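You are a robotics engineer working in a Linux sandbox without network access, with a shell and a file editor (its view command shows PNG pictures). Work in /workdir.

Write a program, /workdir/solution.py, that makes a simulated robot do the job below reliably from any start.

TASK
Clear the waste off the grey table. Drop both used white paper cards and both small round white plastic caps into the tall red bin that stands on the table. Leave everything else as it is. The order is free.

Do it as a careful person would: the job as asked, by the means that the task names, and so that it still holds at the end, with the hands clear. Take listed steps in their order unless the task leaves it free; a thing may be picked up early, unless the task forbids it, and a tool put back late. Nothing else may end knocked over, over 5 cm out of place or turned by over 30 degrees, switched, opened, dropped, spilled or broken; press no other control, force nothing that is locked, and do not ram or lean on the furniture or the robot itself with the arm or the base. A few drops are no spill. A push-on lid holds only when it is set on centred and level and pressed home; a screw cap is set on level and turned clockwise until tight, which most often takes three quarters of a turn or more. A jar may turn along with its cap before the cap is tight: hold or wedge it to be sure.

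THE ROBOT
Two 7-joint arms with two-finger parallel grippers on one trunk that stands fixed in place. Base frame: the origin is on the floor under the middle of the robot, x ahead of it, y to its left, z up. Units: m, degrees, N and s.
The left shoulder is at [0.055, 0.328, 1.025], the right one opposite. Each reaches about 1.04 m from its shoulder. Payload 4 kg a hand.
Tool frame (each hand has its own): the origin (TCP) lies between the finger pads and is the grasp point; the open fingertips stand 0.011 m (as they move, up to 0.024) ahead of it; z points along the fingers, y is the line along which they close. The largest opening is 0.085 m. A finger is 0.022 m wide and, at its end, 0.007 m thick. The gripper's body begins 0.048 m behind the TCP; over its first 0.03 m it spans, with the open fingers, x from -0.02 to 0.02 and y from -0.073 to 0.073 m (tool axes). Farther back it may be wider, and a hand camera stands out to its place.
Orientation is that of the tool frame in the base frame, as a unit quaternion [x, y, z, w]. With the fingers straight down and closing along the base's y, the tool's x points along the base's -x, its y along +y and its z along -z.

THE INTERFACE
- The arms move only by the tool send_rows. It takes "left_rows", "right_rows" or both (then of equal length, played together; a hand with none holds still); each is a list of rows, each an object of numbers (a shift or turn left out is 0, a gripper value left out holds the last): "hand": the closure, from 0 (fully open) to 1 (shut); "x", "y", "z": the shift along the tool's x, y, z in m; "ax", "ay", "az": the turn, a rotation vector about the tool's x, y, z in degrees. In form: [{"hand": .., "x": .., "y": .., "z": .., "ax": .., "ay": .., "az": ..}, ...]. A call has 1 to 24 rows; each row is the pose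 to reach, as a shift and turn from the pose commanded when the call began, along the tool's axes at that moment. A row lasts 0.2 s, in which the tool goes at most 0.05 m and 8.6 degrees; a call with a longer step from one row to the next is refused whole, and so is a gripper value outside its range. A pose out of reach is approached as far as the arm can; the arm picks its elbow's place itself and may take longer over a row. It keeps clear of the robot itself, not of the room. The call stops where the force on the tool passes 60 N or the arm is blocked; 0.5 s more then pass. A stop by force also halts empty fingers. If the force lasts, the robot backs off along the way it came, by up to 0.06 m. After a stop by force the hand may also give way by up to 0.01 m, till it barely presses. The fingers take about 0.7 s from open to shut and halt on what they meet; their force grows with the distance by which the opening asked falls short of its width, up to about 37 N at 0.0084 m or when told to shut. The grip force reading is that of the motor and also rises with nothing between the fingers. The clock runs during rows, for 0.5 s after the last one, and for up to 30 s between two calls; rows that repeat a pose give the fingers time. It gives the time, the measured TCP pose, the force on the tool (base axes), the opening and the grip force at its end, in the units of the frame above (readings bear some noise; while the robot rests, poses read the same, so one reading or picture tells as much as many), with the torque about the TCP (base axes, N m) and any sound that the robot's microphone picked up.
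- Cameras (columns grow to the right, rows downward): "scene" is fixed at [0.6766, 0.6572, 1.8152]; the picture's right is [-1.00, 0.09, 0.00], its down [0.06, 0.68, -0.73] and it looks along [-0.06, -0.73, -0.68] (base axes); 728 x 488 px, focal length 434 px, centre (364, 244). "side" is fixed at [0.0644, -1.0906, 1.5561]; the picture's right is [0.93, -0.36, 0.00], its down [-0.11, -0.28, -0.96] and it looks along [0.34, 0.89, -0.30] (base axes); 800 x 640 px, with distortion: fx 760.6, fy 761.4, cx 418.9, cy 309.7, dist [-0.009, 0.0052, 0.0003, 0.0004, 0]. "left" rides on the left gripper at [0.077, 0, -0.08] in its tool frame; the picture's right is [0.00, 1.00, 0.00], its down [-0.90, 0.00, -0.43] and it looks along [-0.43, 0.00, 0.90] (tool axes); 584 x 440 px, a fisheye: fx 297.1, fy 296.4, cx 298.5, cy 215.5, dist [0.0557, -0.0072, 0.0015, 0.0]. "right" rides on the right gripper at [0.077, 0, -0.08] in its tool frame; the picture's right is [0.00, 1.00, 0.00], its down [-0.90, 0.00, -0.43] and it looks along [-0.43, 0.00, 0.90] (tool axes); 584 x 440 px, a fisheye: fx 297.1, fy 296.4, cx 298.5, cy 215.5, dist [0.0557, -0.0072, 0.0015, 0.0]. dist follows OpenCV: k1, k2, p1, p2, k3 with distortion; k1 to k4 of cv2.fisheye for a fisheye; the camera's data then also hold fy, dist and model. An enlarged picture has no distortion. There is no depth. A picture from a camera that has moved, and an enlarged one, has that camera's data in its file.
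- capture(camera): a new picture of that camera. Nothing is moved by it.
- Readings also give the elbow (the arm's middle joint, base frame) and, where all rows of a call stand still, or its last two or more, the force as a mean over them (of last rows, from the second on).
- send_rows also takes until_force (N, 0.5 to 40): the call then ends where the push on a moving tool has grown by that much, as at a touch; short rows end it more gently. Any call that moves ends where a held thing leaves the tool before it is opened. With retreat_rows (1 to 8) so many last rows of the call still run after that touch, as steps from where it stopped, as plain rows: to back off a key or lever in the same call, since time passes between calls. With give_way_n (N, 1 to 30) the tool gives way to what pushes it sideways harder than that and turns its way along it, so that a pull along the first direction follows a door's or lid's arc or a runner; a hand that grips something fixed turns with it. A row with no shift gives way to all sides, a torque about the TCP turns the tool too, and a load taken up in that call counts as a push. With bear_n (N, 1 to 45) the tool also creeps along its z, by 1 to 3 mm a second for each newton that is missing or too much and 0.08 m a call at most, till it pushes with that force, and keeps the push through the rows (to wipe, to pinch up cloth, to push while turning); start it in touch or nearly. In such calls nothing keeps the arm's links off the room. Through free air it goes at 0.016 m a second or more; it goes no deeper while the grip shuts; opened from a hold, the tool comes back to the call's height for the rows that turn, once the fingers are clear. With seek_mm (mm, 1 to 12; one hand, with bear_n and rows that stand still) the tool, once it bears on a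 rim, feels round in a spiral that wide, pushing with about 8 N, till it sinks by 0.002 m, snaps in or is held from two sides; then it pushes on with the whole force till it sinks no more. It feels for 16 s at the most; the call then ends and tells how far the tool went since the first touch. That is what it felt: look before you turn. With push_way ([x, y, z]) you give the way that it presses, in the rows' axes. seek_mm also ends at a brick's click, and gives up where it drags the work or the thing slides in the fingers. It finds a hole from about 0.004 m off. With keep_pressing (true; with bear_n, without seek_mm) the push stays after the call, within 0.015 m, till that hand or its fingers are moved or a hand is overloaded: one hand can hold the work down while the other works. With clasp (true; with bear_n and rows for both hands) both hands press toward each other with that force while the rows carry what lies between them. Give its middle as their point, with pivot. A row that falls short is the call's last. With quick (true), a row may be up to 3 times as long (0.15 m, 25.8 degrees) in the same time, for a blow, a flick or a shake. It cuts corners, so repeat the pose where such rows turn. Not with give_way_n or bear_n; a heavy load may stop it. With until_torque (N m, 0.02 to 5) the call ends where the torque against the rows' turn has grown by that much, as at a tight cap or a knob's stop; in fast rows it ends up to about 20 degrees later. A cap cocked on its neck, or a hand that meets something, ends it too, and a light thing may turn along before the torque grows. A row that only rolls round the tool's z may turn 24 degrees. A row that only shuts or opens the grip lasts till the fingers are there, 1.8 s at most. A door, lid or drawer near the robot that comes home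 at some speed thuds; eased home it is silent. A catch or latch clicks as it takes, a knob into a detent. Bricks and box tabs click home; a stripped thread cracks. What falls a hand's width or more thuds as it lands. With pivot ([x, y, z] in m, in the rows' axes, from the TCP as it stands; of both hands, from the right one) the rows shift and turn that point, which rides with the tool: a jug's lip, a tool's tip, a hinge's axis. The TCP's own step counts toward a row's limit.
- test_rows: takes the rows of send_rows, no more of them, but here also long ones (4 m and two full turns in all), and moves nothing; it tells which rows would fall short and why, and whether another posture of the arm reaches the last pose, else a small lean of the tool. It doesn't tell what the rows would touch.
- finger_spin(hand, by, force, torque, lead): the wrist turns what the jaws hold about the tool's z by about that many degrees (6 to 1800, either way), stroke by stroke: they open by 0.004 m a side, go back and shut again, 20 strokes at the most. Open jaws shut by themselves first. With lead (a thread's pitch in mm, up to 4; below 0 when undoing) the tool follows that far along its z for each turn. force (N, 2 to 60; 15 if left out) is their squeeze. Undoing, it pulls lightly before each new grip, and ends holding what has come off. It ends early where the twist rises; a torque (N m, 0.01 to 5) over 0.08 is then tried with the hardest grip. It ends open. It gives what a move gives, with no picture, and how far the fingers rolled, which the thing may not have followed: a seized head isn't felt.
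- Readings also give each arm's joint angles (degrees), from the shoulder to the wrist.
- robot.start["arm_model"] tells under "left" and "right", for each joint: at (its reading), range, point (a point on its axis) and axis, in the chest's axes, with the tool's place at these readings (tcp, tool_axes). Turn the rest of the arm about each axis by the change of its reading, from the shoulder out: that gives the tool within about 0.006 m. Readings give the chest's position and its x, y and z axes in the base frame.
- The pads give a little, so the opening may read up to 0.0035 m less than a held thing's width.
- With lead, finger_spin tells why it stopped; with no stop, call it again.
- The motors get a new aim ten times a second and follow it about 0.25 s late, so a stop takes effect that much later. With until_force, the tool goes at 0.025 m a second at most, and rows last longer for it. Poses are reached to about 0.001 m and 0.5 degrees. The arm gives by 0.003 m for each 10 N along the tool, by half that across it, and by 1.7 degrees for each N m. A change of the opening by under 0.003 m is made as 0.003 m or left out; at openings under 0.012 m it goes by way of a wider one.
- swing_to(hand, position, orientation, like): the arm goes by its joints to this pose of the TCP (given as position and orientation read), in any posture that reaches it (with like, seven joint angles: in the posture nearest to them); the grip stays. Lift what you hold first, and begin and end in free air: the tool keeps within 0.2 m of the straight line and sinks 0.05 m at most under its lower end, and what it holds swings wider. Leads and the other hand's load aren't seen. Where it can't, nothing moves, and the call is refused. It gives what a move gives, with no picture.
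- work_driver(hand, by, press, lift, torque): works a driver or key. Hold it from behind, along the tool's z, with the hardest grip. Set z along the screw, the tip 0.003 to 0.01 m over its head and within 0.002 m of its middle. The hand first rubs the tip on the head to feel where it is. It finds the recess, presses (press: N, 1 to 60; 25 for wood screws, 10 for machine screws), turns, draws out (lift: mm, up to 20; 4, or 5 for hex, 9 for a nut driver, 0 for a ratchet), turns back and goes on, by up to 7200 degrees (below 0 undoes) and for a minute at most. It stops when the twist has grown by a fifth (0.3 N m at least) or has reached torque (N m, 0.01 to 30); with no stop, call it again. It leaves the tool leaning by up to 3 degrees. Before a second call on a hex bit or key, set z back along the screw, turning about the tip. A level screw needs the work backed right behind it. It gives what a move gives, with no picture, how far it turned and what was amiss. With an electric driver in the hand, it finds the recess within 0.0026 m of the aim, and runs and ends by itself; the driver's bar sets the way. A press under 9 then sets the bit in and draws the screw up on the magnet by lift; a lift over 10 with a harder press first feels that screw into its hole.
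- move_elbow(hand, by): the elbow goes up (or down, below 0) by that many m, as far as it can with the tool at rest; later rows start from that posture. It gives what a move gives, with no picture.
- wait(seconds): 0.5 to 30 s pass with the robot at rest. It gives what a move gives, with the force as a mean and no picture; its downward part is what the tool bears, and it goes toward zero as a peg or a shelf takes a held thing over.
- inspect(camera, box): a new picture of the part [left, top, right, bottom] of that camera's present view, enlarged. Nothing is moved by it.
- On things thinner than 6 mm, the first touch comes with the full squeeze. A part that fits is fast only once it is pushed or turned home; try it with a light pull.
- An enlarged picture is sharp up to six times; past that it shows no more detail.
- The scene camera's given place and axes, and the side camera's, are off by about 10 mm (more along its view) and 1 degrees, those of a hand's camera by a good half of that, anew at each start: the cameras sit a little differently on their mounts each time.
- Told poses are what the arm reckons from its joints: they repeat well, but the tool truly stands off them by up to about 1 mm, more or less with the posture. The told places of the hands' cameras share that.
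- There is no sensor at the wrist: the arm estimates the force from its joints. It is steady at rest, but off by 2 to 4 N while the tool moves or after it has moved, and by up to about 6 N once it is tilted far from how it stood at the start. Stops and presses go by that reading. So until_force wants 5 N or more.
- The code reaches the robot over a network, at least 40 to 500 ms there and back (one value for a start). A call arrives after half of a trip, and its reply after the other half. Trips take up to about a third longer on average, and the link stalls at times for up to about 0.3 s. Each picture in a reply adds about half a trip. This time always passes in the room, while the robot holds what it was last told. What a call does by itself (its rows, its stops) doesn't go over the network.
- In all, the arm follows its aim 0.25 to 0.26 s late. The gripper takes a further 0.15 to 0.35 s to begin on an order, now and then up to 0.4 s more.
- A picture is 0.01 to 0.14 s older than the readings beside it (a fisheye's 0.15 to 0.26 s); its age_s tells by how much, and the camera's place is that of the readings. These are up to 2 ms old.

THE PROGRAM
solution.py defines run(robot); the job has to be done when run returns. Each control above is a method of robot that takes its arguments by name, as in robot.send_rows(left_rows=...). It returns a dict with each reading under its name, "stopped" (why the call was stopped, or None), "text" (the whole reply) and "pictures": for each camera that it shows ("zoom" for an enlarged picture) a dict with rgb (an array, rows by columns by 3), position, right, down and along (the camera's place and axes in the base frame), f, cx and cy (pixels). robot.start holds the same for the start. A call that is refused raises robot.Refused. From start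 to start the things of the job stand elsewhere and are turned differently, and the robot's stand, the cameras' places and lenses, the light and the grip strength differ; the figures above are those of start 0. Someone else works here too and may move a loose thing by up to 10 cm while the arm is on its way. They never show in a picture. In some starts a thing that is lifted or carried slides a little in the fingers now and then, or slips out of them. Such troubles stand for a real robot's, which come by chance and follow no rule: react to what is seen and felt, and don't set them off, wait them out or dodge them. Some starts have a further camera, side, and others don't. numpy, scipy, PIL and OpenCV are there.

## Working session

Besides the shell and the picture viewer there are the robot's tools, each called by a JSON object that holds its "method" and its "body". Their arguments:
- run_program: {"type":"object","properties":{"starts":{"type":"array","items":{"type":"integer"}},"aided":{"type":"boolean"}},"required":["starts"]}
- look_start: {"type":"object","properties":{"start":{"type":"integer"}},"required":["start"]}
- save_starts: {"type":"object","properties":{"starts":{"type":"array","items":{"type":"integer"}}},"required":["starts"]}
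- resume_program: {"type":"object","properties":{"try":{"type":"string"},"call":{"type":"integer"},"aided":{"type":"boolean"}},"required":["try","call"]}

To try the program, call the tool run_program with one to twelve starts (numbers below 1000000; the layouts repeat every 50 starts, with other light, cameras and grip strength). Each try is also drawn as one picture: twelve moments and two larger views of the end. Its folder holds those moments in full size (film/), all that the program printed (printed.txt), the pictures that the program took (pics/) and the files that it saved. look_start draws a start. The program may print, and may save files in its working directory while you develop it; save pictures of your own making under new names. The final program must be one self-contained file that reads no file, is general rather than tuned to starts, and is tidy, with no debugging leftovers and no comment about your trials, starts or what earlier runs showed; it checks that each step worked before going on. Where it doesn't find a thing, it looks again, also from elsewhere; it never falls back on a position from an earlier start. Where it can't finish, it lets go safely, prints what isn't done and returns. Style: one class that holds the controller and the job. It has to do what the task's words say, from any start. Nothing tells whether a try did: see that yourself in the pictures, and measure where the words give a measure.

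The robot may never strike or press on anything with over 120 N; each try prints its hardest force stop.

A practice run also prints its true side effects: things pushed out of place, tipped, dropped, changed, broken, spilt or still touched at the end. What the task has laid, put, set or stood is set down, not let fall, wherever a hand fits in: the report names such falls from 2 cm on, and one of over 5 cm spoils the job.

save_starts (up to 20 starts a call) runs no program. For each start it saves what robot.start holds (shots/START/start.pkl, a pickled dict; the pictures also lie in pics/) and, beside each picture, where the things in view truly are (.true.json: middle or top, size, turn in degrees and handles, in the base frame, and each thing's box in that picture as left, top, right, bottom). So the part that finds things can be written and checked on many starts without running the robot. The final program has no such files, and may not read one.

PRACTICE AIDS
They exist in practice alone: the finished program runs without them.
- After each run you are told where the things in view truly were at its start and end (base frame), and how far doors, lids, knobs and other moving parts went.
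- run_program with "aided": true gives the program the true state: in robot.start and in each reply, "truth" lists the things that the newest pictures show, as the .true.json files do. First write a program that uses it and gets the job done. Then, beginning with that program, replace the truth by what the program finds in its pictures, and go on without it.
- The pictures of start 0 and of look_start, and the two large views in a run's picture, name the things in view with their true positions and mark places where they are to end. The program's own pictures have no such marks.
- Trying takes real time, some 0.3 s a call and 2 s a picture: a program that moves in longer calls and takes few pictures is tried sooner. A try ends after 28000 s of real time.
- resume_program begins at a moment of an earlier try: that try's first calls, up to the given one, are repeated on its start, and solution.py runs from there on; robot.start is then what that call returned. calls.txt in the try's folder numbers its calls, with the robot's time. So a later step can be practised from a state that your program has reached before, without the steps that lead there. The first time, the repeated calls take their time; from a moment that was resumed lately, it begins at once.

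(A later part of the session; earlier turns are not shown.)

{"method": "run_program", "body": {"starts": [1,51,101,151,52,55]}}

```text
start 1: the program ran to its end; ended at 381 s after 220 calls; force stops 0; side effects: none; picture: runs/022_start1/film.png
truly, at the start (base frame, m): blanking cap middle [0.545, -0.151, 0.85], turned 119.0 degrees; scrap bin middle [0.761, 0.007, 1.05], turned -92.0 degrees; blanking cap middle [0.854, -0.23, 0.85], turned -24.0 degrees; route card middle [0.496, 0.156, 0.841], turned 2.0 degrees; route card middle [0.531, -0.01, 0.841], turned -86.0 degrees; measuring jug middle [0.6, -0.38, 0.912], turned 20.0 degrees; rubber stamp middle [0.561, 0.32, 0.879], turned -90.0 degrees; bottle cap middle [0.77, -0.25, 1.023], turned -90.0 degrees; ink pad middle [0.711, 0.3, 0.848], turned -180.0 degrees
truly, at the end (base frame, m): blanking cap middle [0.831, 0.033, 0.864], turned -75.0 degrees; scrap bin middle [0.761, 0.007, 1.05], turned -92.0 degrees; blanking cap middle [0.766, 0.0, 0.856], turned -48.0 degrees; route card middle [0.752, -0.024, 0.845], turned 6.0 degrees; route card middle [0.691, 0.028, 0.847], turned -92.0 degrees
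take_cap call=85 t=160 cpu=5.2 [[0.836, -0.316]] -> False 
search call=89 t=166 cpu=2.3  -> None [('card', [0.532, -0.012], 2.0), ('card', [0.497, 0.155], 2.0), ('card', [0.613, 0.484], 0.1), ('cap', [0.841, -0.313], 1.4)]
  [134 swing_to] REFUSED it found no way there; nothing moved
search call=217 t=371 cpu=5.6  -> None [('card', [0.613, 0.484], 0.1)]
Dropped into the bin: 2 cards and 2 caps.

start 51: the program crashed; ended at 301 s after 132 calls; force stops 0; side effects: blanking cap is still touched; picture: runs/022_start51/film.png
truly, at the start (base frame, m): blanking cap middle [0.545, -0.151, 0.85], turned 119.0 degrees; scrap bin middle [0.761, 0.007, 1.05], turned -92.0 degrees; blanking cap middle [0.854, -0.23, 0.85], turned -24.0 degrees; route card middle [0.496, 0.156, 0.841], turned 2.0 degrees; route card middle [0.531, -0.01, 0.841], turned -86.0 degrees; measuring jug middle [0.6, -0.38, 0.912], turned 20.0 degrees; rubber stamp middle [0.561, 0.32, 0.879], turned -90.0 degrees; bottle cap middle [0.77, -0.25, 1.023], turned -90.0 degrees; ink pad middle [0.711, 0.3, 0.848], turned -180.0 degrees
truly, at the end (base frame, m): blanking cap middle [0.589, -0.198, 0.86], turned 104.0 degrees; scrap bin middle [0.761, 0.007, 1.05], turned -92.0 degrees; blanking cap middle [0.878, -0.262, 1.262], turned -53.0 degrees; route card middle [0.496, 0.156, 0.841], turned 2.0 degrees; route card middle [0.531, -0.01, 0.841], turned -86.0 degrees; bottle cap middle [0.77, -0.25, 1.023], turned -90.0 degrees; gear oil bottle middle [0.77, -0.25, 0.934], turned -90.0 degrees
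  [54 swing_to] t=127 p=[0.548, -0.217, 1.084] F=[1.1, -1.3, 1.6] op=0.0128 thud stopped (right hand): the held thing left the tool; the commanded pose is now the measured
bin_load call=55 t=129 cpu=3.5  -> False 
search call=100 t=242 cpu=8.9  -> None [('card', [0.532, -0.009], 2.0), ('card', [0.495, 0.156], 2.0), ('cap', [0.853, -0.23], 2.0)]
Traceback (most recent call last):
  File "solution.py", line 1918, in run
    try: TableClearer(robot).do_job()
         ~~~~~~~~~~~~~~~~~~~~~~~~~~^^
  File "solution.py", line 1860, in do_job
    self.clear_table()
    ~~~~~~~~~~~~~~~~^^
  File "solution.py", line 1849, in clear_table
    place = self.bin_piece(*self.next_piece())
  File "solution.py", line 1817, in bin_piece
    elif self.bin_load(hand):
         ~~~~~~~~~~~~~^^^^^^
  File "solution.py", line 1905, in g
    t=_time.process_time(); r=f(self,*a,**k)
                              ~^^^^^^^^^^^^^
  File "solution.py", line 1771, in bin_load
    if self.carry(hand):
       ~~~~~~~~~~^^^^^^
  File "solution.py", line 1759, in carry
    elif not all(self.swing(hand, q) and self.holding(hand) and not self.bin_moved() for q in waypoints):
             ~~~^^^^^^^^^^^^^^^^^^^^^^^^^^^^^^^^^^^^^^^^^^^^^^^^^^^^^^^^^^^^^^^^^^^^^^^^^^^^^^^^^^^^^^^^
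  File "solution.py", line 1759, in <genexpr>
    elif not all(self.swing(hand, q) and self.holding(hand) and not self.bin_moved() for q in waypoints):
                                                                    ~~~~~~~~~~~~~~^^
  File "solution.py", line 1320, in bin_moved
    matches = np.concatenate([match(*part) for part in np.array_split([x, y, turn], 30, 1)]) - 0.15 * np.abs(turn)
                              ~~~~~^^^^^^^
  File "solution.py", line 1311, in match
    seen = inside & (sample(now["free"], pixels) > 0)
                     ~~~~~~^^^^^^^^^^^^^^^^^^^^^
  File "solution.py", line 207, in sample
    values = cv2.remap(image, padded, None, cv2.INTER_LINEAR, borderMode=cv2.BORDER_REPLICATE)
cv2.error: OpenCV(4.12.0) /io/opencv/modules/imgproc/src/imgwarp.cpp:1703: error: (-215:Assertion failed) !_map1.empty() in function 'remap'

start 101: the program ran to its end; ended at 407 s after 218 calls; force stops 0; side effects: none; picture: runs/022_start101/film.png
truly, at the start (base frame, m): blanking cap middle [0.545, -0.151, 0.85], turned 119.0 degrees; scrap bin middle [0.761, 0.007, 1.05], turned -92.0 degrees; blanking cap middle [0.854, -0.23, 0.85], turned -24.0 degrees; route card middle [0.496, 0.156, 0.841], turned 2.0 degrees; route card middle [0.531, -0.01, 0.841], turned -86.0 degrees; measuring jug middle [0.6, -0.38, 0.912], turned 20.0 degrees; rubber stamp middle [0.561, 0.32, 0.879], turned -90.0 degrees; bottle cap middle [0.77, -0.25, 1.023], turned -90.0 degrees; ink pad middle [0.711, 0.3, 0.848], turned -180.0 degrees
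truly, at the end (base frame, m): blanking cap middle [0.663, 0.047, 0.863], turned -60.0 degrees; scrap bin middle [0.761, 0.007, 1.05], turned -92.0 degrees; blanking cap middle [0.796, 0.079, 0.864], turned 2.0 degrees; route card middle [0.727, 0.01, 0.845], turned -86.0 degrees; route card middle [0.72, 0.059, 0.848], turned -97.0 degrees
take_cap call=50 t=116 cpu=2.6 [[0.546, -0.149]] -> False 
search call=215 t=395 cpu=5.5  -> None [('card', [0.745, 0.486], 0.2)]
Dropped into the bin: 2 cards and 2 caps.

start 151: the program crashed; ended at 203 s after 117 calls; force stops 0; side effects: blanking cap is still touched; picture: runs/022_start151/film.png
truly, at the start (base frame, m): blanking cap middle [0.545, -0.151, 0.85], turned 119.0 degrees; scrap bin middle [0.761, 0.007, 1.05], turned -92.0 degrees; blanking cap middle [0.854, -0.23, 0.85], turned -24.0 degrees; route card middle [0.496, 0.156, 0.841], turned 2.0 degrees; route card middle [0.531, -0.01, 0.841], turned -86.0 degrees; measuring jug middle [0.6, -0.38, 0.912], turned 20.0 degrees; rubber stamp middle [0.561, 0.32, 0.879], turned -90.0 degrees; bottle cap middle [0.77, -0.25, 1.023], turned -90.0 degrees; ink pad middle [0.711, 0.3, 0.848], turned -180.0 degrees
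truly, at the end (base frame, m): blanking cap middle [0.707, -0.034, 0.854], turned -15.0 degrees; scrap bin middle [0.761, 0.007, 1.05], turned -92.0 degrees; blanking cap middle [0.938, -0.277, 1.244], turned -58.0 degrees; route card middle [0.496, 0.156, 0.841], turned 2.0 degrees; route card middle [0.531, -0.01, 0.841], turned -86.0 degrees; bottle cap middle [0.77, -0.25, 1.023], turned -90.0 degrees; gear oil bottle middle [0.77, -0.25, 0.934], turned -90.0 degrees
Traceback (most recent call last):
  File "solution.py", line 1918, in run
    try: TableClearer(robot).do_job()
         ~~~~~~~~~~~~~~~~~~~~~~~~~~^^
  File "solution.py", line 1860, in do_job
    self.clear_table()
    ~~~~~~~~~~~~~~~~^^
  File "solution.py", line 1849, in clear_table
    place = self.bin_piece(*self.next_piece())
  File "solution.py", line 1817, in bin_piece
    elif self.bin_load(hand):
         ~~~~~~~~~~~~~^^^^^^
  File "solution.py", line 1905, in g
    t=_time.process_time(); r=f(self,*a,**k)
                              ~^^^^^^^^^^^^^
  File "solution.py", line 1771, in bin_load
    if self.carry(hand):
       ~~~~~~~~~~^^^^^^
  File "solution.py", line 1759, in carry
    elif not all(self.swing(hand, q) and self.holding(hand) and not self.bin_moved() for q in waypoints):
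             ~~~^^^^^^^^^^^^^^^^^^^^^^^^^^^^^^^^^^^^^^^^^^^^^^^^^^^^^^^^^^^^^^^^^^^^^^^^^^^^^^^^^^^^^^^^
  File "solution.py", line 1759, in <genexpr>
    elif not all(self.swing(hand, q) and self.holding(hand) and not self.bin_moved() for q in waypoints):
                                                                    ~~~~~~~~~~~~~~^^
  File "solution.py", line 1320, in bin_moved
    matches = np.concatenate([match(*part) for part in np.array_split([x, y, turn], 30, 1)]) - 0.15 * np.abs(turn)
                              ~~~~~^^^^^^^
  File "solution.py", line 1311, in match
    seen = inside & (sample(now["free"], pixels) > 0)
                     ~~~~~~^^^^^^^^^^^^^^^^^^^^^
  File "solution.py", line 207, in sample
    values = cv2.remap(image, padded, None, cv2.INTER_LINEAR, borderMode=cv2.BORDER_REPLICATE)
cv2.error: OpenCV(4.12.0) /io/opencv/modules/imgproc/src/imgwarp.cpp:1703: error: (-215:Assertion failed) !_map1.empty() in function 'remap'

start 52: the program ran to its end; ended at 416 s after 229 calls; force stops 0; side effects: none; picture: runs/022_start52/film.png
truly, at the start (base frame, m): blanking cap middle [0.426, -0.142, 0.85], turned 138.0 degrees; scrap bin middle [0.799, -0.102, 1.05], turned 86.0 degrees; blanking cap middle [0.484, -0.289, 0.85], turned 10.0 degrees; route card middle [0.448, 0.137, 0.841], turned 121.0 degrees; route card middle [0.572, -0.271, 0.841], turned -94.0 degrees; measuring jug middle [0.55, -0.48, 0.912], turned 20.0 degrees; rubber stamp middle [0.55, 0.258, 0.879], turned -90.0 degrees; bottle cap middle [0.72, -0.35, 1.023], turned -90.0 degrees; gear oil bottle middle [0.72, -0.35, 0.934], turned -90.0 degrees; ink pad middle [0.7, 0.238, 0.848], turned -180.0 degrees
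truly, at the end (base frame, m): blanking cap middle [0.896, -0.051, 0.855], turned -141.0 degrees; scrap bin middle [0.799, -0.102, 1.05], turned 86.0 degrees; blanking cap middle [0.874, -0.016, 0.854], turned 43.0 degrees; route card middle [0.771, -0.153, 0.845], turned -43.0 degrees; route card middle [0.748, -0.115, 0.848], turned -35.0 degrees
take_cap call=50 t=99 cpu=2.2 [[0.427, -0.142]] -> False 
  [128 swing_to] REFUSED it found no way there; nothing moved
search call=228 t=409 cpu=6.0  -> None [('card', [0.566, -0.906], 0.2)]
Dropped into the bin: 2 cards and 2 caps.

start 55: the program ran to its end; ended at 395 s after 203 calls; force stops 0; side effects: none; picture: runs/022_start55/film.png
truly, at the start (base frame, m): blanking cap middle [0.361, -0.675, 0.85], turned -84.0 degrees; scrap bin middle [0.599, -0.616, 1.05], turned 43.0 degrees; blanking cap middle [0.25, -0.653, 0.85], turned -75.0 degrees; route card middle [0.438, -0.373, 0.841], turned -134.0 degrees; route card middle [0.303, -0.482, 0.841], turned 26.0 degrees; measuring jug middle [0.156, -0.764, 0.912], turned -25.0 degrees; bottle cap middle [0.368, -0.792, 1.023], turned -135.0 degrees; gear oil bottle middle [0.368, -0.792, 0.934], turned -135.0 degrees; rusty washer middle [0.005, -0.928, 0.845], turned 135.0 degrees; scrap tin middle [-0.014, -0.933, 0.865], turned 135.0 degrees; rusty washer middle [-0.028, -0.919, 0.845], turned 135.0 degrees
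truly, at the end (base frame, m): blanking cap middle [0.646, -0.658, 0.855], turned -90.0 degrees; scrap bin middle [0.599, -0.616, 1.05], turned 42.0 degrees; blanking cap middle [0.68, -0.683, 0.854], turned 47.0 degrees; route card middle [0.637, -0.612, 0.857], turned -155.0 degrees; route card middle [0.572, -0.582, 0.845], turned -173.0 degrees; measuring jug middle [0.156, -0.764, 0.912], turned -25.0 degrees; bottle cap middle [0.368, -0.792, 1.023], turned -135.0 degrees; gear oil bottle middle [0.368, -0.792, 0.934], turned -135.0 degrees
search call=201 t=388 cpu=5.0  -> None []
Dropped into the bin: 2 cards and 2 caps.
```

```bash
cd /workdir && cat parts/b_kinematics.py parts/c_planning.py parts/d_motion.py
```

```text
class TableClearer:
    """The controller and the job."""

    def __init__(self, robot):
        self.robot = robot
        self.reading = dict(robot.start)
        self.random = np.random.default_rng(0)
        self.views = []
        self.mounts = {"left": np.zeros(6), "right": np.zeros(6)}
        self.aim_doubt = {"left": 0.015, "right": 0.015}
        self.height_doubt = 0.03
        self.surveyed = self.felt = False
        self.bin = self.bin_view = self.table = None
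        self.tall_things, self.fixed_points, self.low_things = [], np.zeros((0, 3)), None
        self.things = []
        self.loads = {"left": [], "right": []}
        self.way_back = None
        self.hand = "right"
        self.binned = {"cap": 0, "card": 0}
        self.arms = {hand: self.arm_model(hand) for hand in ("left", "right")}

    # ------------------------------------------------------------------ kinematics

    def arm_model(self, hand):
        """The arm's chain with all joints at zero, when it stands stretched upward."""
        told = self.robot.start["arm_model"][hand]
        points, axes = np.array(told["point"] + [told["tcp"]]), unit(told["axis"])
        tool = np.array(told["tool_axes"]).T
        for i, angle in enumerate(np.radians(told["at"])):
            back = Rotation.from_rotvec(-angle * axes[i]).as_matrix()
            points[i + 1:] = (points[i + 1:] - points[i]) @ back.T + points[i]
            axes[i + 1:], tool = axes[i + 1:] @ back.T, back @ tool
        points += self.robot.start["chest position"]
        balls = np.array(ARM_BALLS)
        balls[:, 2] *= np.sign(points[0, 1])
        return {"points": points, "steps": np.diff(points, axis=0), "signs": np.sign(axes.sum(1)),
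                "tool": Rotation.from_matrix(tool).as_matrix(), "range": np.radians(told["range"]), "balls": balls}

    def chain(self, hand, q):
        """Axes and origins of the seven joints' frames and of the tool, for rows of joint angles."""
        arm = self.arms[hand]
        q = np.atleast_2d(q) * arm["signs"]
        axes, origins = np.empty((len(q), 8, 3, 3)), np.empty((len(q), 8, 3))
        frame, origins[:, 0] = np.eye(3), arm["points"][0]
        for i in range(7):
            axes[:, i] = frame = frame @ turn_about(1 if i % 2 else 2, q[:, i])
            origins[:, i + 1] = origins[:, i] + frame @ arm["steps"][i]
        axes[:, 7] = frame @ arm["tool"]
        return axes, origins

    def converge(self, hand, q, position, frame=None, rounds=4):
        """The least change of the joint angles that brings the tool to the poses, and whether it got there."""
        arm, q = self.arms[hand], np.array(np.atleast_2d(q))
        size = 3 if frame is None else 6
        for done in range(rounds + 1):
            axes, origins = self.chain(hand, q)
            error = position - origins[:, 7]
            if frame is not None:
                error = np.concatenate([error, 0.5 * np.cross(axes[:, 7], frame, axis=-2).sum(-1)], 1)
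            if done == rounds:
                break
            spin = np.stack([axes[:, i, :, 1 if i % 2 else 2] for i in range(7)], 1) * arm["signs"][:, None]
            jacobian = np.concatenate([np.cross(spin, origins[:, 7:] - origins[:, :7]), spin], 2)[..., :size]
            normal = jacobian.transpose(0, 2, 1) @ jacobian + 1e-5 * np.eye(size)
            q += np.clip((jacobian @ np.linalg.solve(normal, error[..., None]))[..., 0], -0.3, 0.3)
        return q, np.abs(error).max(1) < 1e-3

    def limit_room(self, hand, q):
        limits = self.arms[hand]["range"]
        return np.minimum(q - limits[:, 0], limits[:, 1] - q).min(-1)

    def postures(self, hand, positions, frames, swivels=16):
        """Joint angles that reach the poses, for elbow places all round, and the pose that each one reaches."""
        arm = self.arms[hand]
        positions, frames = np.broadcast_arrays(np.reshape(positions, (-1, 3, 1)), np.reshape(frames, (-1, 3, 3)))
        positions, heights = positions[..., 0], arm["points"][:, 2]
        upper, fore = heights[3] - heights[1], heights[5] - heights[3]
        span = positions - (heights[7] - heights[5]) * frames[:, :, 2] - [*arm["points"][0, :2], heights[1]]
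        bend = ((span ** 2).sum(1) - upper ** 2 - fore ** 2) / (2 * upper * fore)
        index, swivel, shoulder_way, wrist_way = product(
            np.flatnonzero((bend > -0.8) & (bend < 0.95)), np.arange(swivels) * 2 * np.pi / swivels, (1, -1), (1, -1))
        span, elbow = span[index], np.arccos(bend[index])
        lean = np.arctan2(fore * np.sin(elbow), upper + fore * np.cos(elbow))
        upper_axes = (turn_about(2, np.arctan2(span[:, 1], span[:, 0]))
                      @ turn_about(1, np.arctan2(np.hypot(span[:, 0], span[:, 1]), span[:, 2]))
                      @ turn_about(2, swivel) @ turn_about(1, -lean))
        wrist = (upper_axes @ turn_about(1, elbow)).transpose(0, 2, 1) @ frames[index] @ arm["tool"].T

        def three_angles(m, way):
            return [np.arctan2(way * m[:, 1, 2], way * m[:, 0, 2]), way * np.arccos(np.clip(m[:, 2, 2], -1, 1)),
                    np.arctan2(way * m[:, 2, 1], -way * m[:, 2, 0])]

        q = np.stack(three_angles(upper_axes, shoulder_way) + [elbow] + three_angles(wrist, wrist_way), 1)
        q *= arm["signs"]
        keep = self.limit_room(hand, q) > 0.04
        q, index = q[keep], index[keep]
        q, there = self.converge(hand, q, positions[index], frames[index], 3)
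        keep = there & (self.limit_room(hand, q) > 0.07)
        return q[keep], index[keep]

    def balls(self, hand, q, opening):
        """Centres of the balls that stand for the arm, for rows of joint angles, and their radii and links."""
        axes, origins = self.chain(hand, q)
        on_tool = np.array(HAND_BALLS + finger_balls(opening) + self.loads[hand])
        balls = np.vstack([self.arms[hand]["balls"], np.column_stack([np.full(len(on_tool), 7), on_tool])])
        links = balls[:, 0].astype(int)
        centres = np.concatenate([origins[:, [i]] + balls[links == i, 1:4] @ axes[:, i].transpose(0, 2, 1)
                                  for i in np.unique(links)], 1)
        return centres, balls[:, 4], links

    def joints(self, hand):
        return np.radians(self.reading[hand + "_joint angles"])

    def pose(self, hand):
        return (np.array(self.reading[hand + "_position"]),
                Rotation.from_quat(self.reading[hand + "_orientation"]).as_matrix())

    # ------------------------------------------------------------------ clearance

    def on_table(self, points):
        """Points in the table's frame: inward from its front edge, leftward along it, up from its top."""
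        return (points - self.table["origin"]) @ self.table["axes"]

    def from_table(self, points):
        return np.asarray(points, float) @ self.table["axes"].T + self.table["origin"]

    def bin_distance(self, points):
        """Distance to the bin, which counts as solid except for the upper part of its hollow."""
        p = (points - self.bin["foot"]) @ turn_about(2, self.bin["yaw"])
        z = p[..., 2]
        half = BIN_HALF_FOOT + (BIN_HALF_TOP - BIN_HALF_FOOT) * np.clip(z / BIN_HEIGHT, 0, 1)
        a, b = np.abs(p[..., 0]) - half + BIN_CORNER, np.abs(p[..., 1]) - half + BIN_CORNER
        side = np.hypot(np.maximum(a, 0), np.maximum(b, 0)) + np.minimum(np.maximum(a, b), 0) - BIN_CORNER
        wall = np.hypot(np.maximum(np.maximum(side, -side - 0.015), 0), np.maximum(z - BIN_HEIGHT, 0))
        return np.where(side < 0, np.minimum(wall, np.maximum(z - 0.6 * BIN_HEIGHT, 0)), wall)

    def table_distance(self, points):
        p = self.on_table(points)
        right, left = self.table["ends"]
        slab = box_distance(p, (0, right, -0.03), (TABLE_DEPTH, left, 0))
        legs = np.maximum(np.hypot(p[..., 0] - 0.05, np.minimum(p[..., 1] - right, left - p[..., 1]) - 0.05) - 0.04,
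                          p[..., 2] + 0.03)
        return np.minimum(slab, legs)

    def thing_distance(self, points):
        """Distance to the bin, to what else stands on the table, and to the room behind and beside it."""
        p = self.on_table(points)
        right, left = self.table["ends"]
        gap = np.minimum(TABLE_DEPTH - p[..., 0], self.bin_distance(points) - (0.0 if self.surveyed else 0.03))
        gap = np.minimum(gap, np.hypot(np.maximum(p[..., 1] - right, 0), np.maximum(-p[..., 0] - 0.05, 0)))
        gap = np.minimum(gap, left + 0.3 - p[..., 1])
        if not self.surveyed:
            gap = np.minimum(gap, box_distance(p, (0.03, right, 0), (TABLE_DEPTH, left, BOTTLE_HEIGHT)))
        for centre, heights, radii in self.tall_things:
            side = np.hypot(points[..., 0] - centre[0], points[..., 1] - centre[1]) - np.interp(p[..., 2], heights, radii)
            gap = np.minimum(gap, np.hypot(np.maximum(side, 0), np.maximum(p[..., 2] - heights[-1], 0)))
        if self.low_things is not None:
            low = p[..., 2] < 0.24
            gap[low] = np.minimum(gap[low], self.low_things.query(points[low], distance_upper_bound=0.1)[0] - 0.005)
        return gap

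    def robot_clearance(self, hand, centres, radii, links):
        """Least gap between the arm and the robot's stand, its other arm and its own upper part."""
        far, outer = links >= 2, links >= 4
        c, r = centres[:, far], radii[far]
        gap = np.minimum(box_distance(c, (-0.11, -0.48, 0.0), (0.165, 0.48, 0.74)), c[..., 0] + 0.3)
        gap = np.minimum(gap, segment_distance(c, (-0.035, 0, 0.74), (-0.035, 0, 1.6)) - 0.03)
        gap = np.minimum(gap, box_distance(c, (-0.08, -0.1, 1.52), (0.09, 0.1, 1.68)))
        for arm in self.arms.values():
            gap = np.minimum(gap, segment_distance(c, [*arm["points"][0, :2], 0.74], arm["points"][0]) - 0.05)
        gap = (gap - r).min(1)

        def pairs(a, ra, b, rb):
            squares = (a ** 2).sum(-1)[..., None] + (b ** 2).sum(-1)[:, None] - 2 * a @ b.transpose(0, 2, 1)
            return (np.sqrt(np.maximum(squares, 0)) - ra[:, None] - rb).min((1, 2))

        other = "left" if hand == "right" else "right"
        others, other_radii, _ = self.balls(other, self.joints(other), self.reading[other + "_opening"])
        big, other_big = radii > 0.017, other_radii > 0.017
        near = pairs(centres[:, far & big], radii[far & big], others[:, other_big], other_radii[other_big])
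        own = pairs(centres[:, outer & big], radii[outer & big], centres[:, links <= 2], radii[links <= 2])
        return np.minimum(gap, np.minimum(near - 0.025, own))

    def clearances(self, hand, q, opening):
        """For rows of joint angles, the least gaps: hand to table, fingers to table, to things, to the robot."""
        q, out = np.atleast_2d(q), []
        for part in np.array_split(q, len(q) // 1000 + 1):
            centres, radii, links = self.balls(hand, part, opening)
            far, fingers = links >= 2, radii < 0.015
            table = self.table_distance(centres) - radii
            out.append(np.stack([table[:, far & ~fingers].min(1), table[:, fingers].min(1),
                                 (self.thing_distance(centres[:, far]) - radii[far]).min(1),
                                 self.robot_clearance(hand, centres, radii, links)], 1))
        return np.concatenate(out)

    # ------------------------------------------------------------------ planning

    def rank(self, hand, positions, frames, opening, need, cost, swivels=12):
        """Ways to follow the candidate tool paths (candidate, pose), best first, as (cost, candidate, first joints)."""
        chain = self.arms[hand]["points"]
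        wrist = positions - frames[..., 2] * np.ptp(chain[5:, 2])
        near = np.flatnonzero(np.linalg.norm(wrist - chain[1], axis=-1).max(1) < np.ptp(chain[1:6, 2]))
        balls, gaps = np.array(HAND_BALLS + finger_balls(opening) + self.loads[hand]), np.zeros(len(near))
        for part in np.array_split(np.arange(len(near)), len(near) // 500 + 1):
            centres = positions[near[part], :, None] + balls[:, :3] @ np.swapaxes(frames[near[part]], -1, -2)
            gaps[part] = (self.thing_distance(centres) - balls[:, 3]).min((1, 2))
        near, gaps = near[gaps >= need[2]], gaps[gaps >= need[2]]
        near, ways = near[np.argsort(cost[near] + 60 * np.maximum(0.035 - gaps, 0))], []
        for first in range(0, min(len(near), 2000), 500):
            if len(ways) < 30:
                batch = near[first:first + 500]
                ways += [(extra + cost[batch[i]], batch[i], q) for extra, i, q in
                         self.follow(hand, positions[batch], frames[batch], opening, need, swivels)]
        return sorted(ways, key=lambda way: way[0])

    def follow(self, hand, positions, frames, opening, need, swivels):
        """The postures in which the arm can follow tool paths with the needed gaps: (cost, path, first joints)."""
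        q, index = self.postures(hand, positions[:, -1], frames[:, -1], swivels)
        least, room = np.full((len(q), 4), 1.0), np.full(len(q), np.pi)
        for step in range(positions.shape[1] - 1, -1, -1):
            if not len(q):
                return []
            moved, there = self.converge(hand, q, positions[index, step], frames[index, step], 3)
            there &= np.abs(moved - q).max(1) < 0.6
            least = np.minimum(least, self.clearances(hand, moved, opening))
            room = np.minimum(room, np.minimum(self.limit_room(hand, moved), moved[:, 3] - 0.25))
            keep = there & (least >= need).all(1) & (room > 0.07)
            q, index, least, room = moved[keep], index[keep], least[keep], room[keep]
        cost = (60 * np.maximum(0.035 - least[:, 2], 0) + 20 * np.maximum(0.05 - least[:, 3], 0)
                + 30 * np.maximum(0.025 - least[:, 0], 0) + 3 * np.maximum(0.3 - room, 0)
                + 0.12 * joint_distance(q, self.joints(hand)))
        return list(zip(cost, index, q))

    def passable(self, hand, q, ends, care):
        """Which postures keep that share of the travelling gaps; near a move's ends, the gaps found there will do."""
        gaps = self.clearances(hand, np.vstack([ends, q]), self.reading[hand + "_opening"])
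        away = joint_distance(q[:, None], ends)
        need = (gaps[:len(ends)] - 0.003 + 0.04 * np.maximum(away - 0.1, 0)[..., None]).min(1)
        return (gaps[len(ends):] >= np.minimum(care * TRAVEL_GAPS, need)).all(1)

    def sift(self, hand, paths, ends, care):
        """The indices of the joint paths (path, waypoint) that pass a coarse check of their gaps."""
        kept = np.arange(len(paths))
        for share in (0.5, 0.25, 0.75, 0.1, 0.9):
            for leg in range(paths.shape[1] - 1):
                q = (1 - share) * paths[kept, leg] + share * paths[kept, leg + 1]
                kept = kept[self.passable(hand, q, ends, care)]
        return kept

    def first_clear(self, hand, paths, ends, care):
        """The index of the first of the joint paths that keeps its gaps all along, or None."""
        for batch in np.array_split(np.arange(len(paths)), len(paths) // 100 + 1):
            for i in batch[self.sift(hand, paths[batch], ends, care)][:12]:
                q = np.vstack([np.linspace(a, b, int(joint_distance(a, b) / 0.025) + 2)
                               for a, b in zip(paths[i], paths[i, 1:])])
                if self.passable(hand, q[::5], ends, care).all() and self.passable(hand, q, ends, care).all():
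                    return i
        return None

    def route(self, hand, goal):
        """Joint waypoints from the present posture to the goal that keep clear of everything, or None."""
        ends, limits = np.array([self.joints(hand), goal]), self.arms[hand]["range"]
        if self.first_clear(hand, ends[None], ends, 1.0) is not None:
            return [goal]
        for count, spread, care in ((500, 0.5, 1.0), (1500, 1.0, 1.0), (1500, 1.0, 0.6)):
            share = np.clip(self.random.uniform(-0.25, 1.25, (count, 1)), 0, 1)
            q = ends[0] + share * (ends[1] - ends[0])
            q += self.random.normal(size=q.shape) * self.random.uniform(0.1, spread, share.shape)
            q = np.clip(q, limits[:, 0] + 0.1, limits[:, 1] - 0.1)
            q = q[self.passable(hand, q, ends, care)]
            i, j = product(*(self.sift(hand, np.stack(np.broadcast_arrays(end, q), 1), ends, care) for end in ends))
            length = joint_distance(ends[0], q)[i] + joint_distance(q[i], q[j]) + joint_distance(q, ends[1])[j]
            order = np.argsort(length + 0.15 * (i != j))
            order = np.append(order[:300], self.random.permutation(order[300:20000])[:700])
            paths = np.stack(np.broadcast_arrays(ends[0], q[i[order]], q[j[order]], goal), 1)
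            best = self.first_clear(hand, paths, ends, care)
            if best is not None:
                return list(paths[best, 1 + (i == j)[order[best]]:])
        return None

    # ------------------------------------------------------------------ moving

    def call(self, control, **arguments):
        reply = getattr(self.robot, control)(**arguments)
        self.reading.update(reply)
        return reply

    def swing(self, hand, goal):
        """Moves along the straight joint-space line, in pieces short enough for the robot to take as they are."""
        start = self.joints(hand)
        tcp = self.chain(hand, np.linspace(start, goal, 21))[1][:, 7]
        bows = segment_distance(tcp, tcp[0], tcp[-1]).max() > 0.08
        if bows or tcp[:, 2].min() < min(tcp[0, 2], tcp[-1, 2]) - 0.025 or np.abs(goal - start).max() > 1.6:
            return self.swing(hand, (start + goal) / 2) and self.swing(hand, goal)
        axes, origins = self.chain(hand, goal)
        try:
            reply = self.call("swing_to", hand=hand, position=origins[0, 7].tolist(), like=np.degrees(goal).tolist(),
                              orientation=Rotation.from_matrix(axes[0, 7]).as_quat().tolist())
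        except self.robot.Refused:
            return False
        return not reply["stopped"] and np.abs(self.joints(hand) - goal).max() < 0.2

    def travel(self, hand, goal):
        path = self.route(hand, goal)
        return path is not None and all(self.swing(hand, q) for q in path)

    def approach(self, hand, ways):
        """Travels to the start of the best of the ranked ways that it can reach; gives its candidate, or None."""
        return next((candidate for _, candidate, q in ways[:2] + ways[2:100:16] if self.travel(hand, q)), None)

    def glide(self, hand, position, frame=None, speed=0.1, pause=0, **options):
        """Moves the tool in a straight line; gives the reason of a stop, or None."""
        here, axes = self.pose(hand)
        shift = (np.asarray(position) - here) @ axes
        turn = np.zeros(3) if frame is None else Rotation.from_matrix(axes.T @ frame).as_rotvec(degrees=True)
        count = int(min(max(np.linalg.norm(shift) / (0.2 * speed), np.linalg.norm(turn) / 6), 22 - pause)) + 1
        shares = [0.0] * pause + list(np.arange(1, count + 1) / count) + [1.0]
        rows = [dict(zip(("x", "y", "z", "ax", "ay", "az"), map(float, s * np.append(shift, turn)))) for s in shares]
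        return self.call("send_rows", **{hand + "_rows": rows}, **options)["stopped"]

    def set_opening(self, hand, opening):
        rows = [{"hand": float(np.clip(1 - opening / 0.085, 0, 1))}] * 2
        return self.call("send_rows", **{hand + "_rows": rows})[hand + "_opening"]
```

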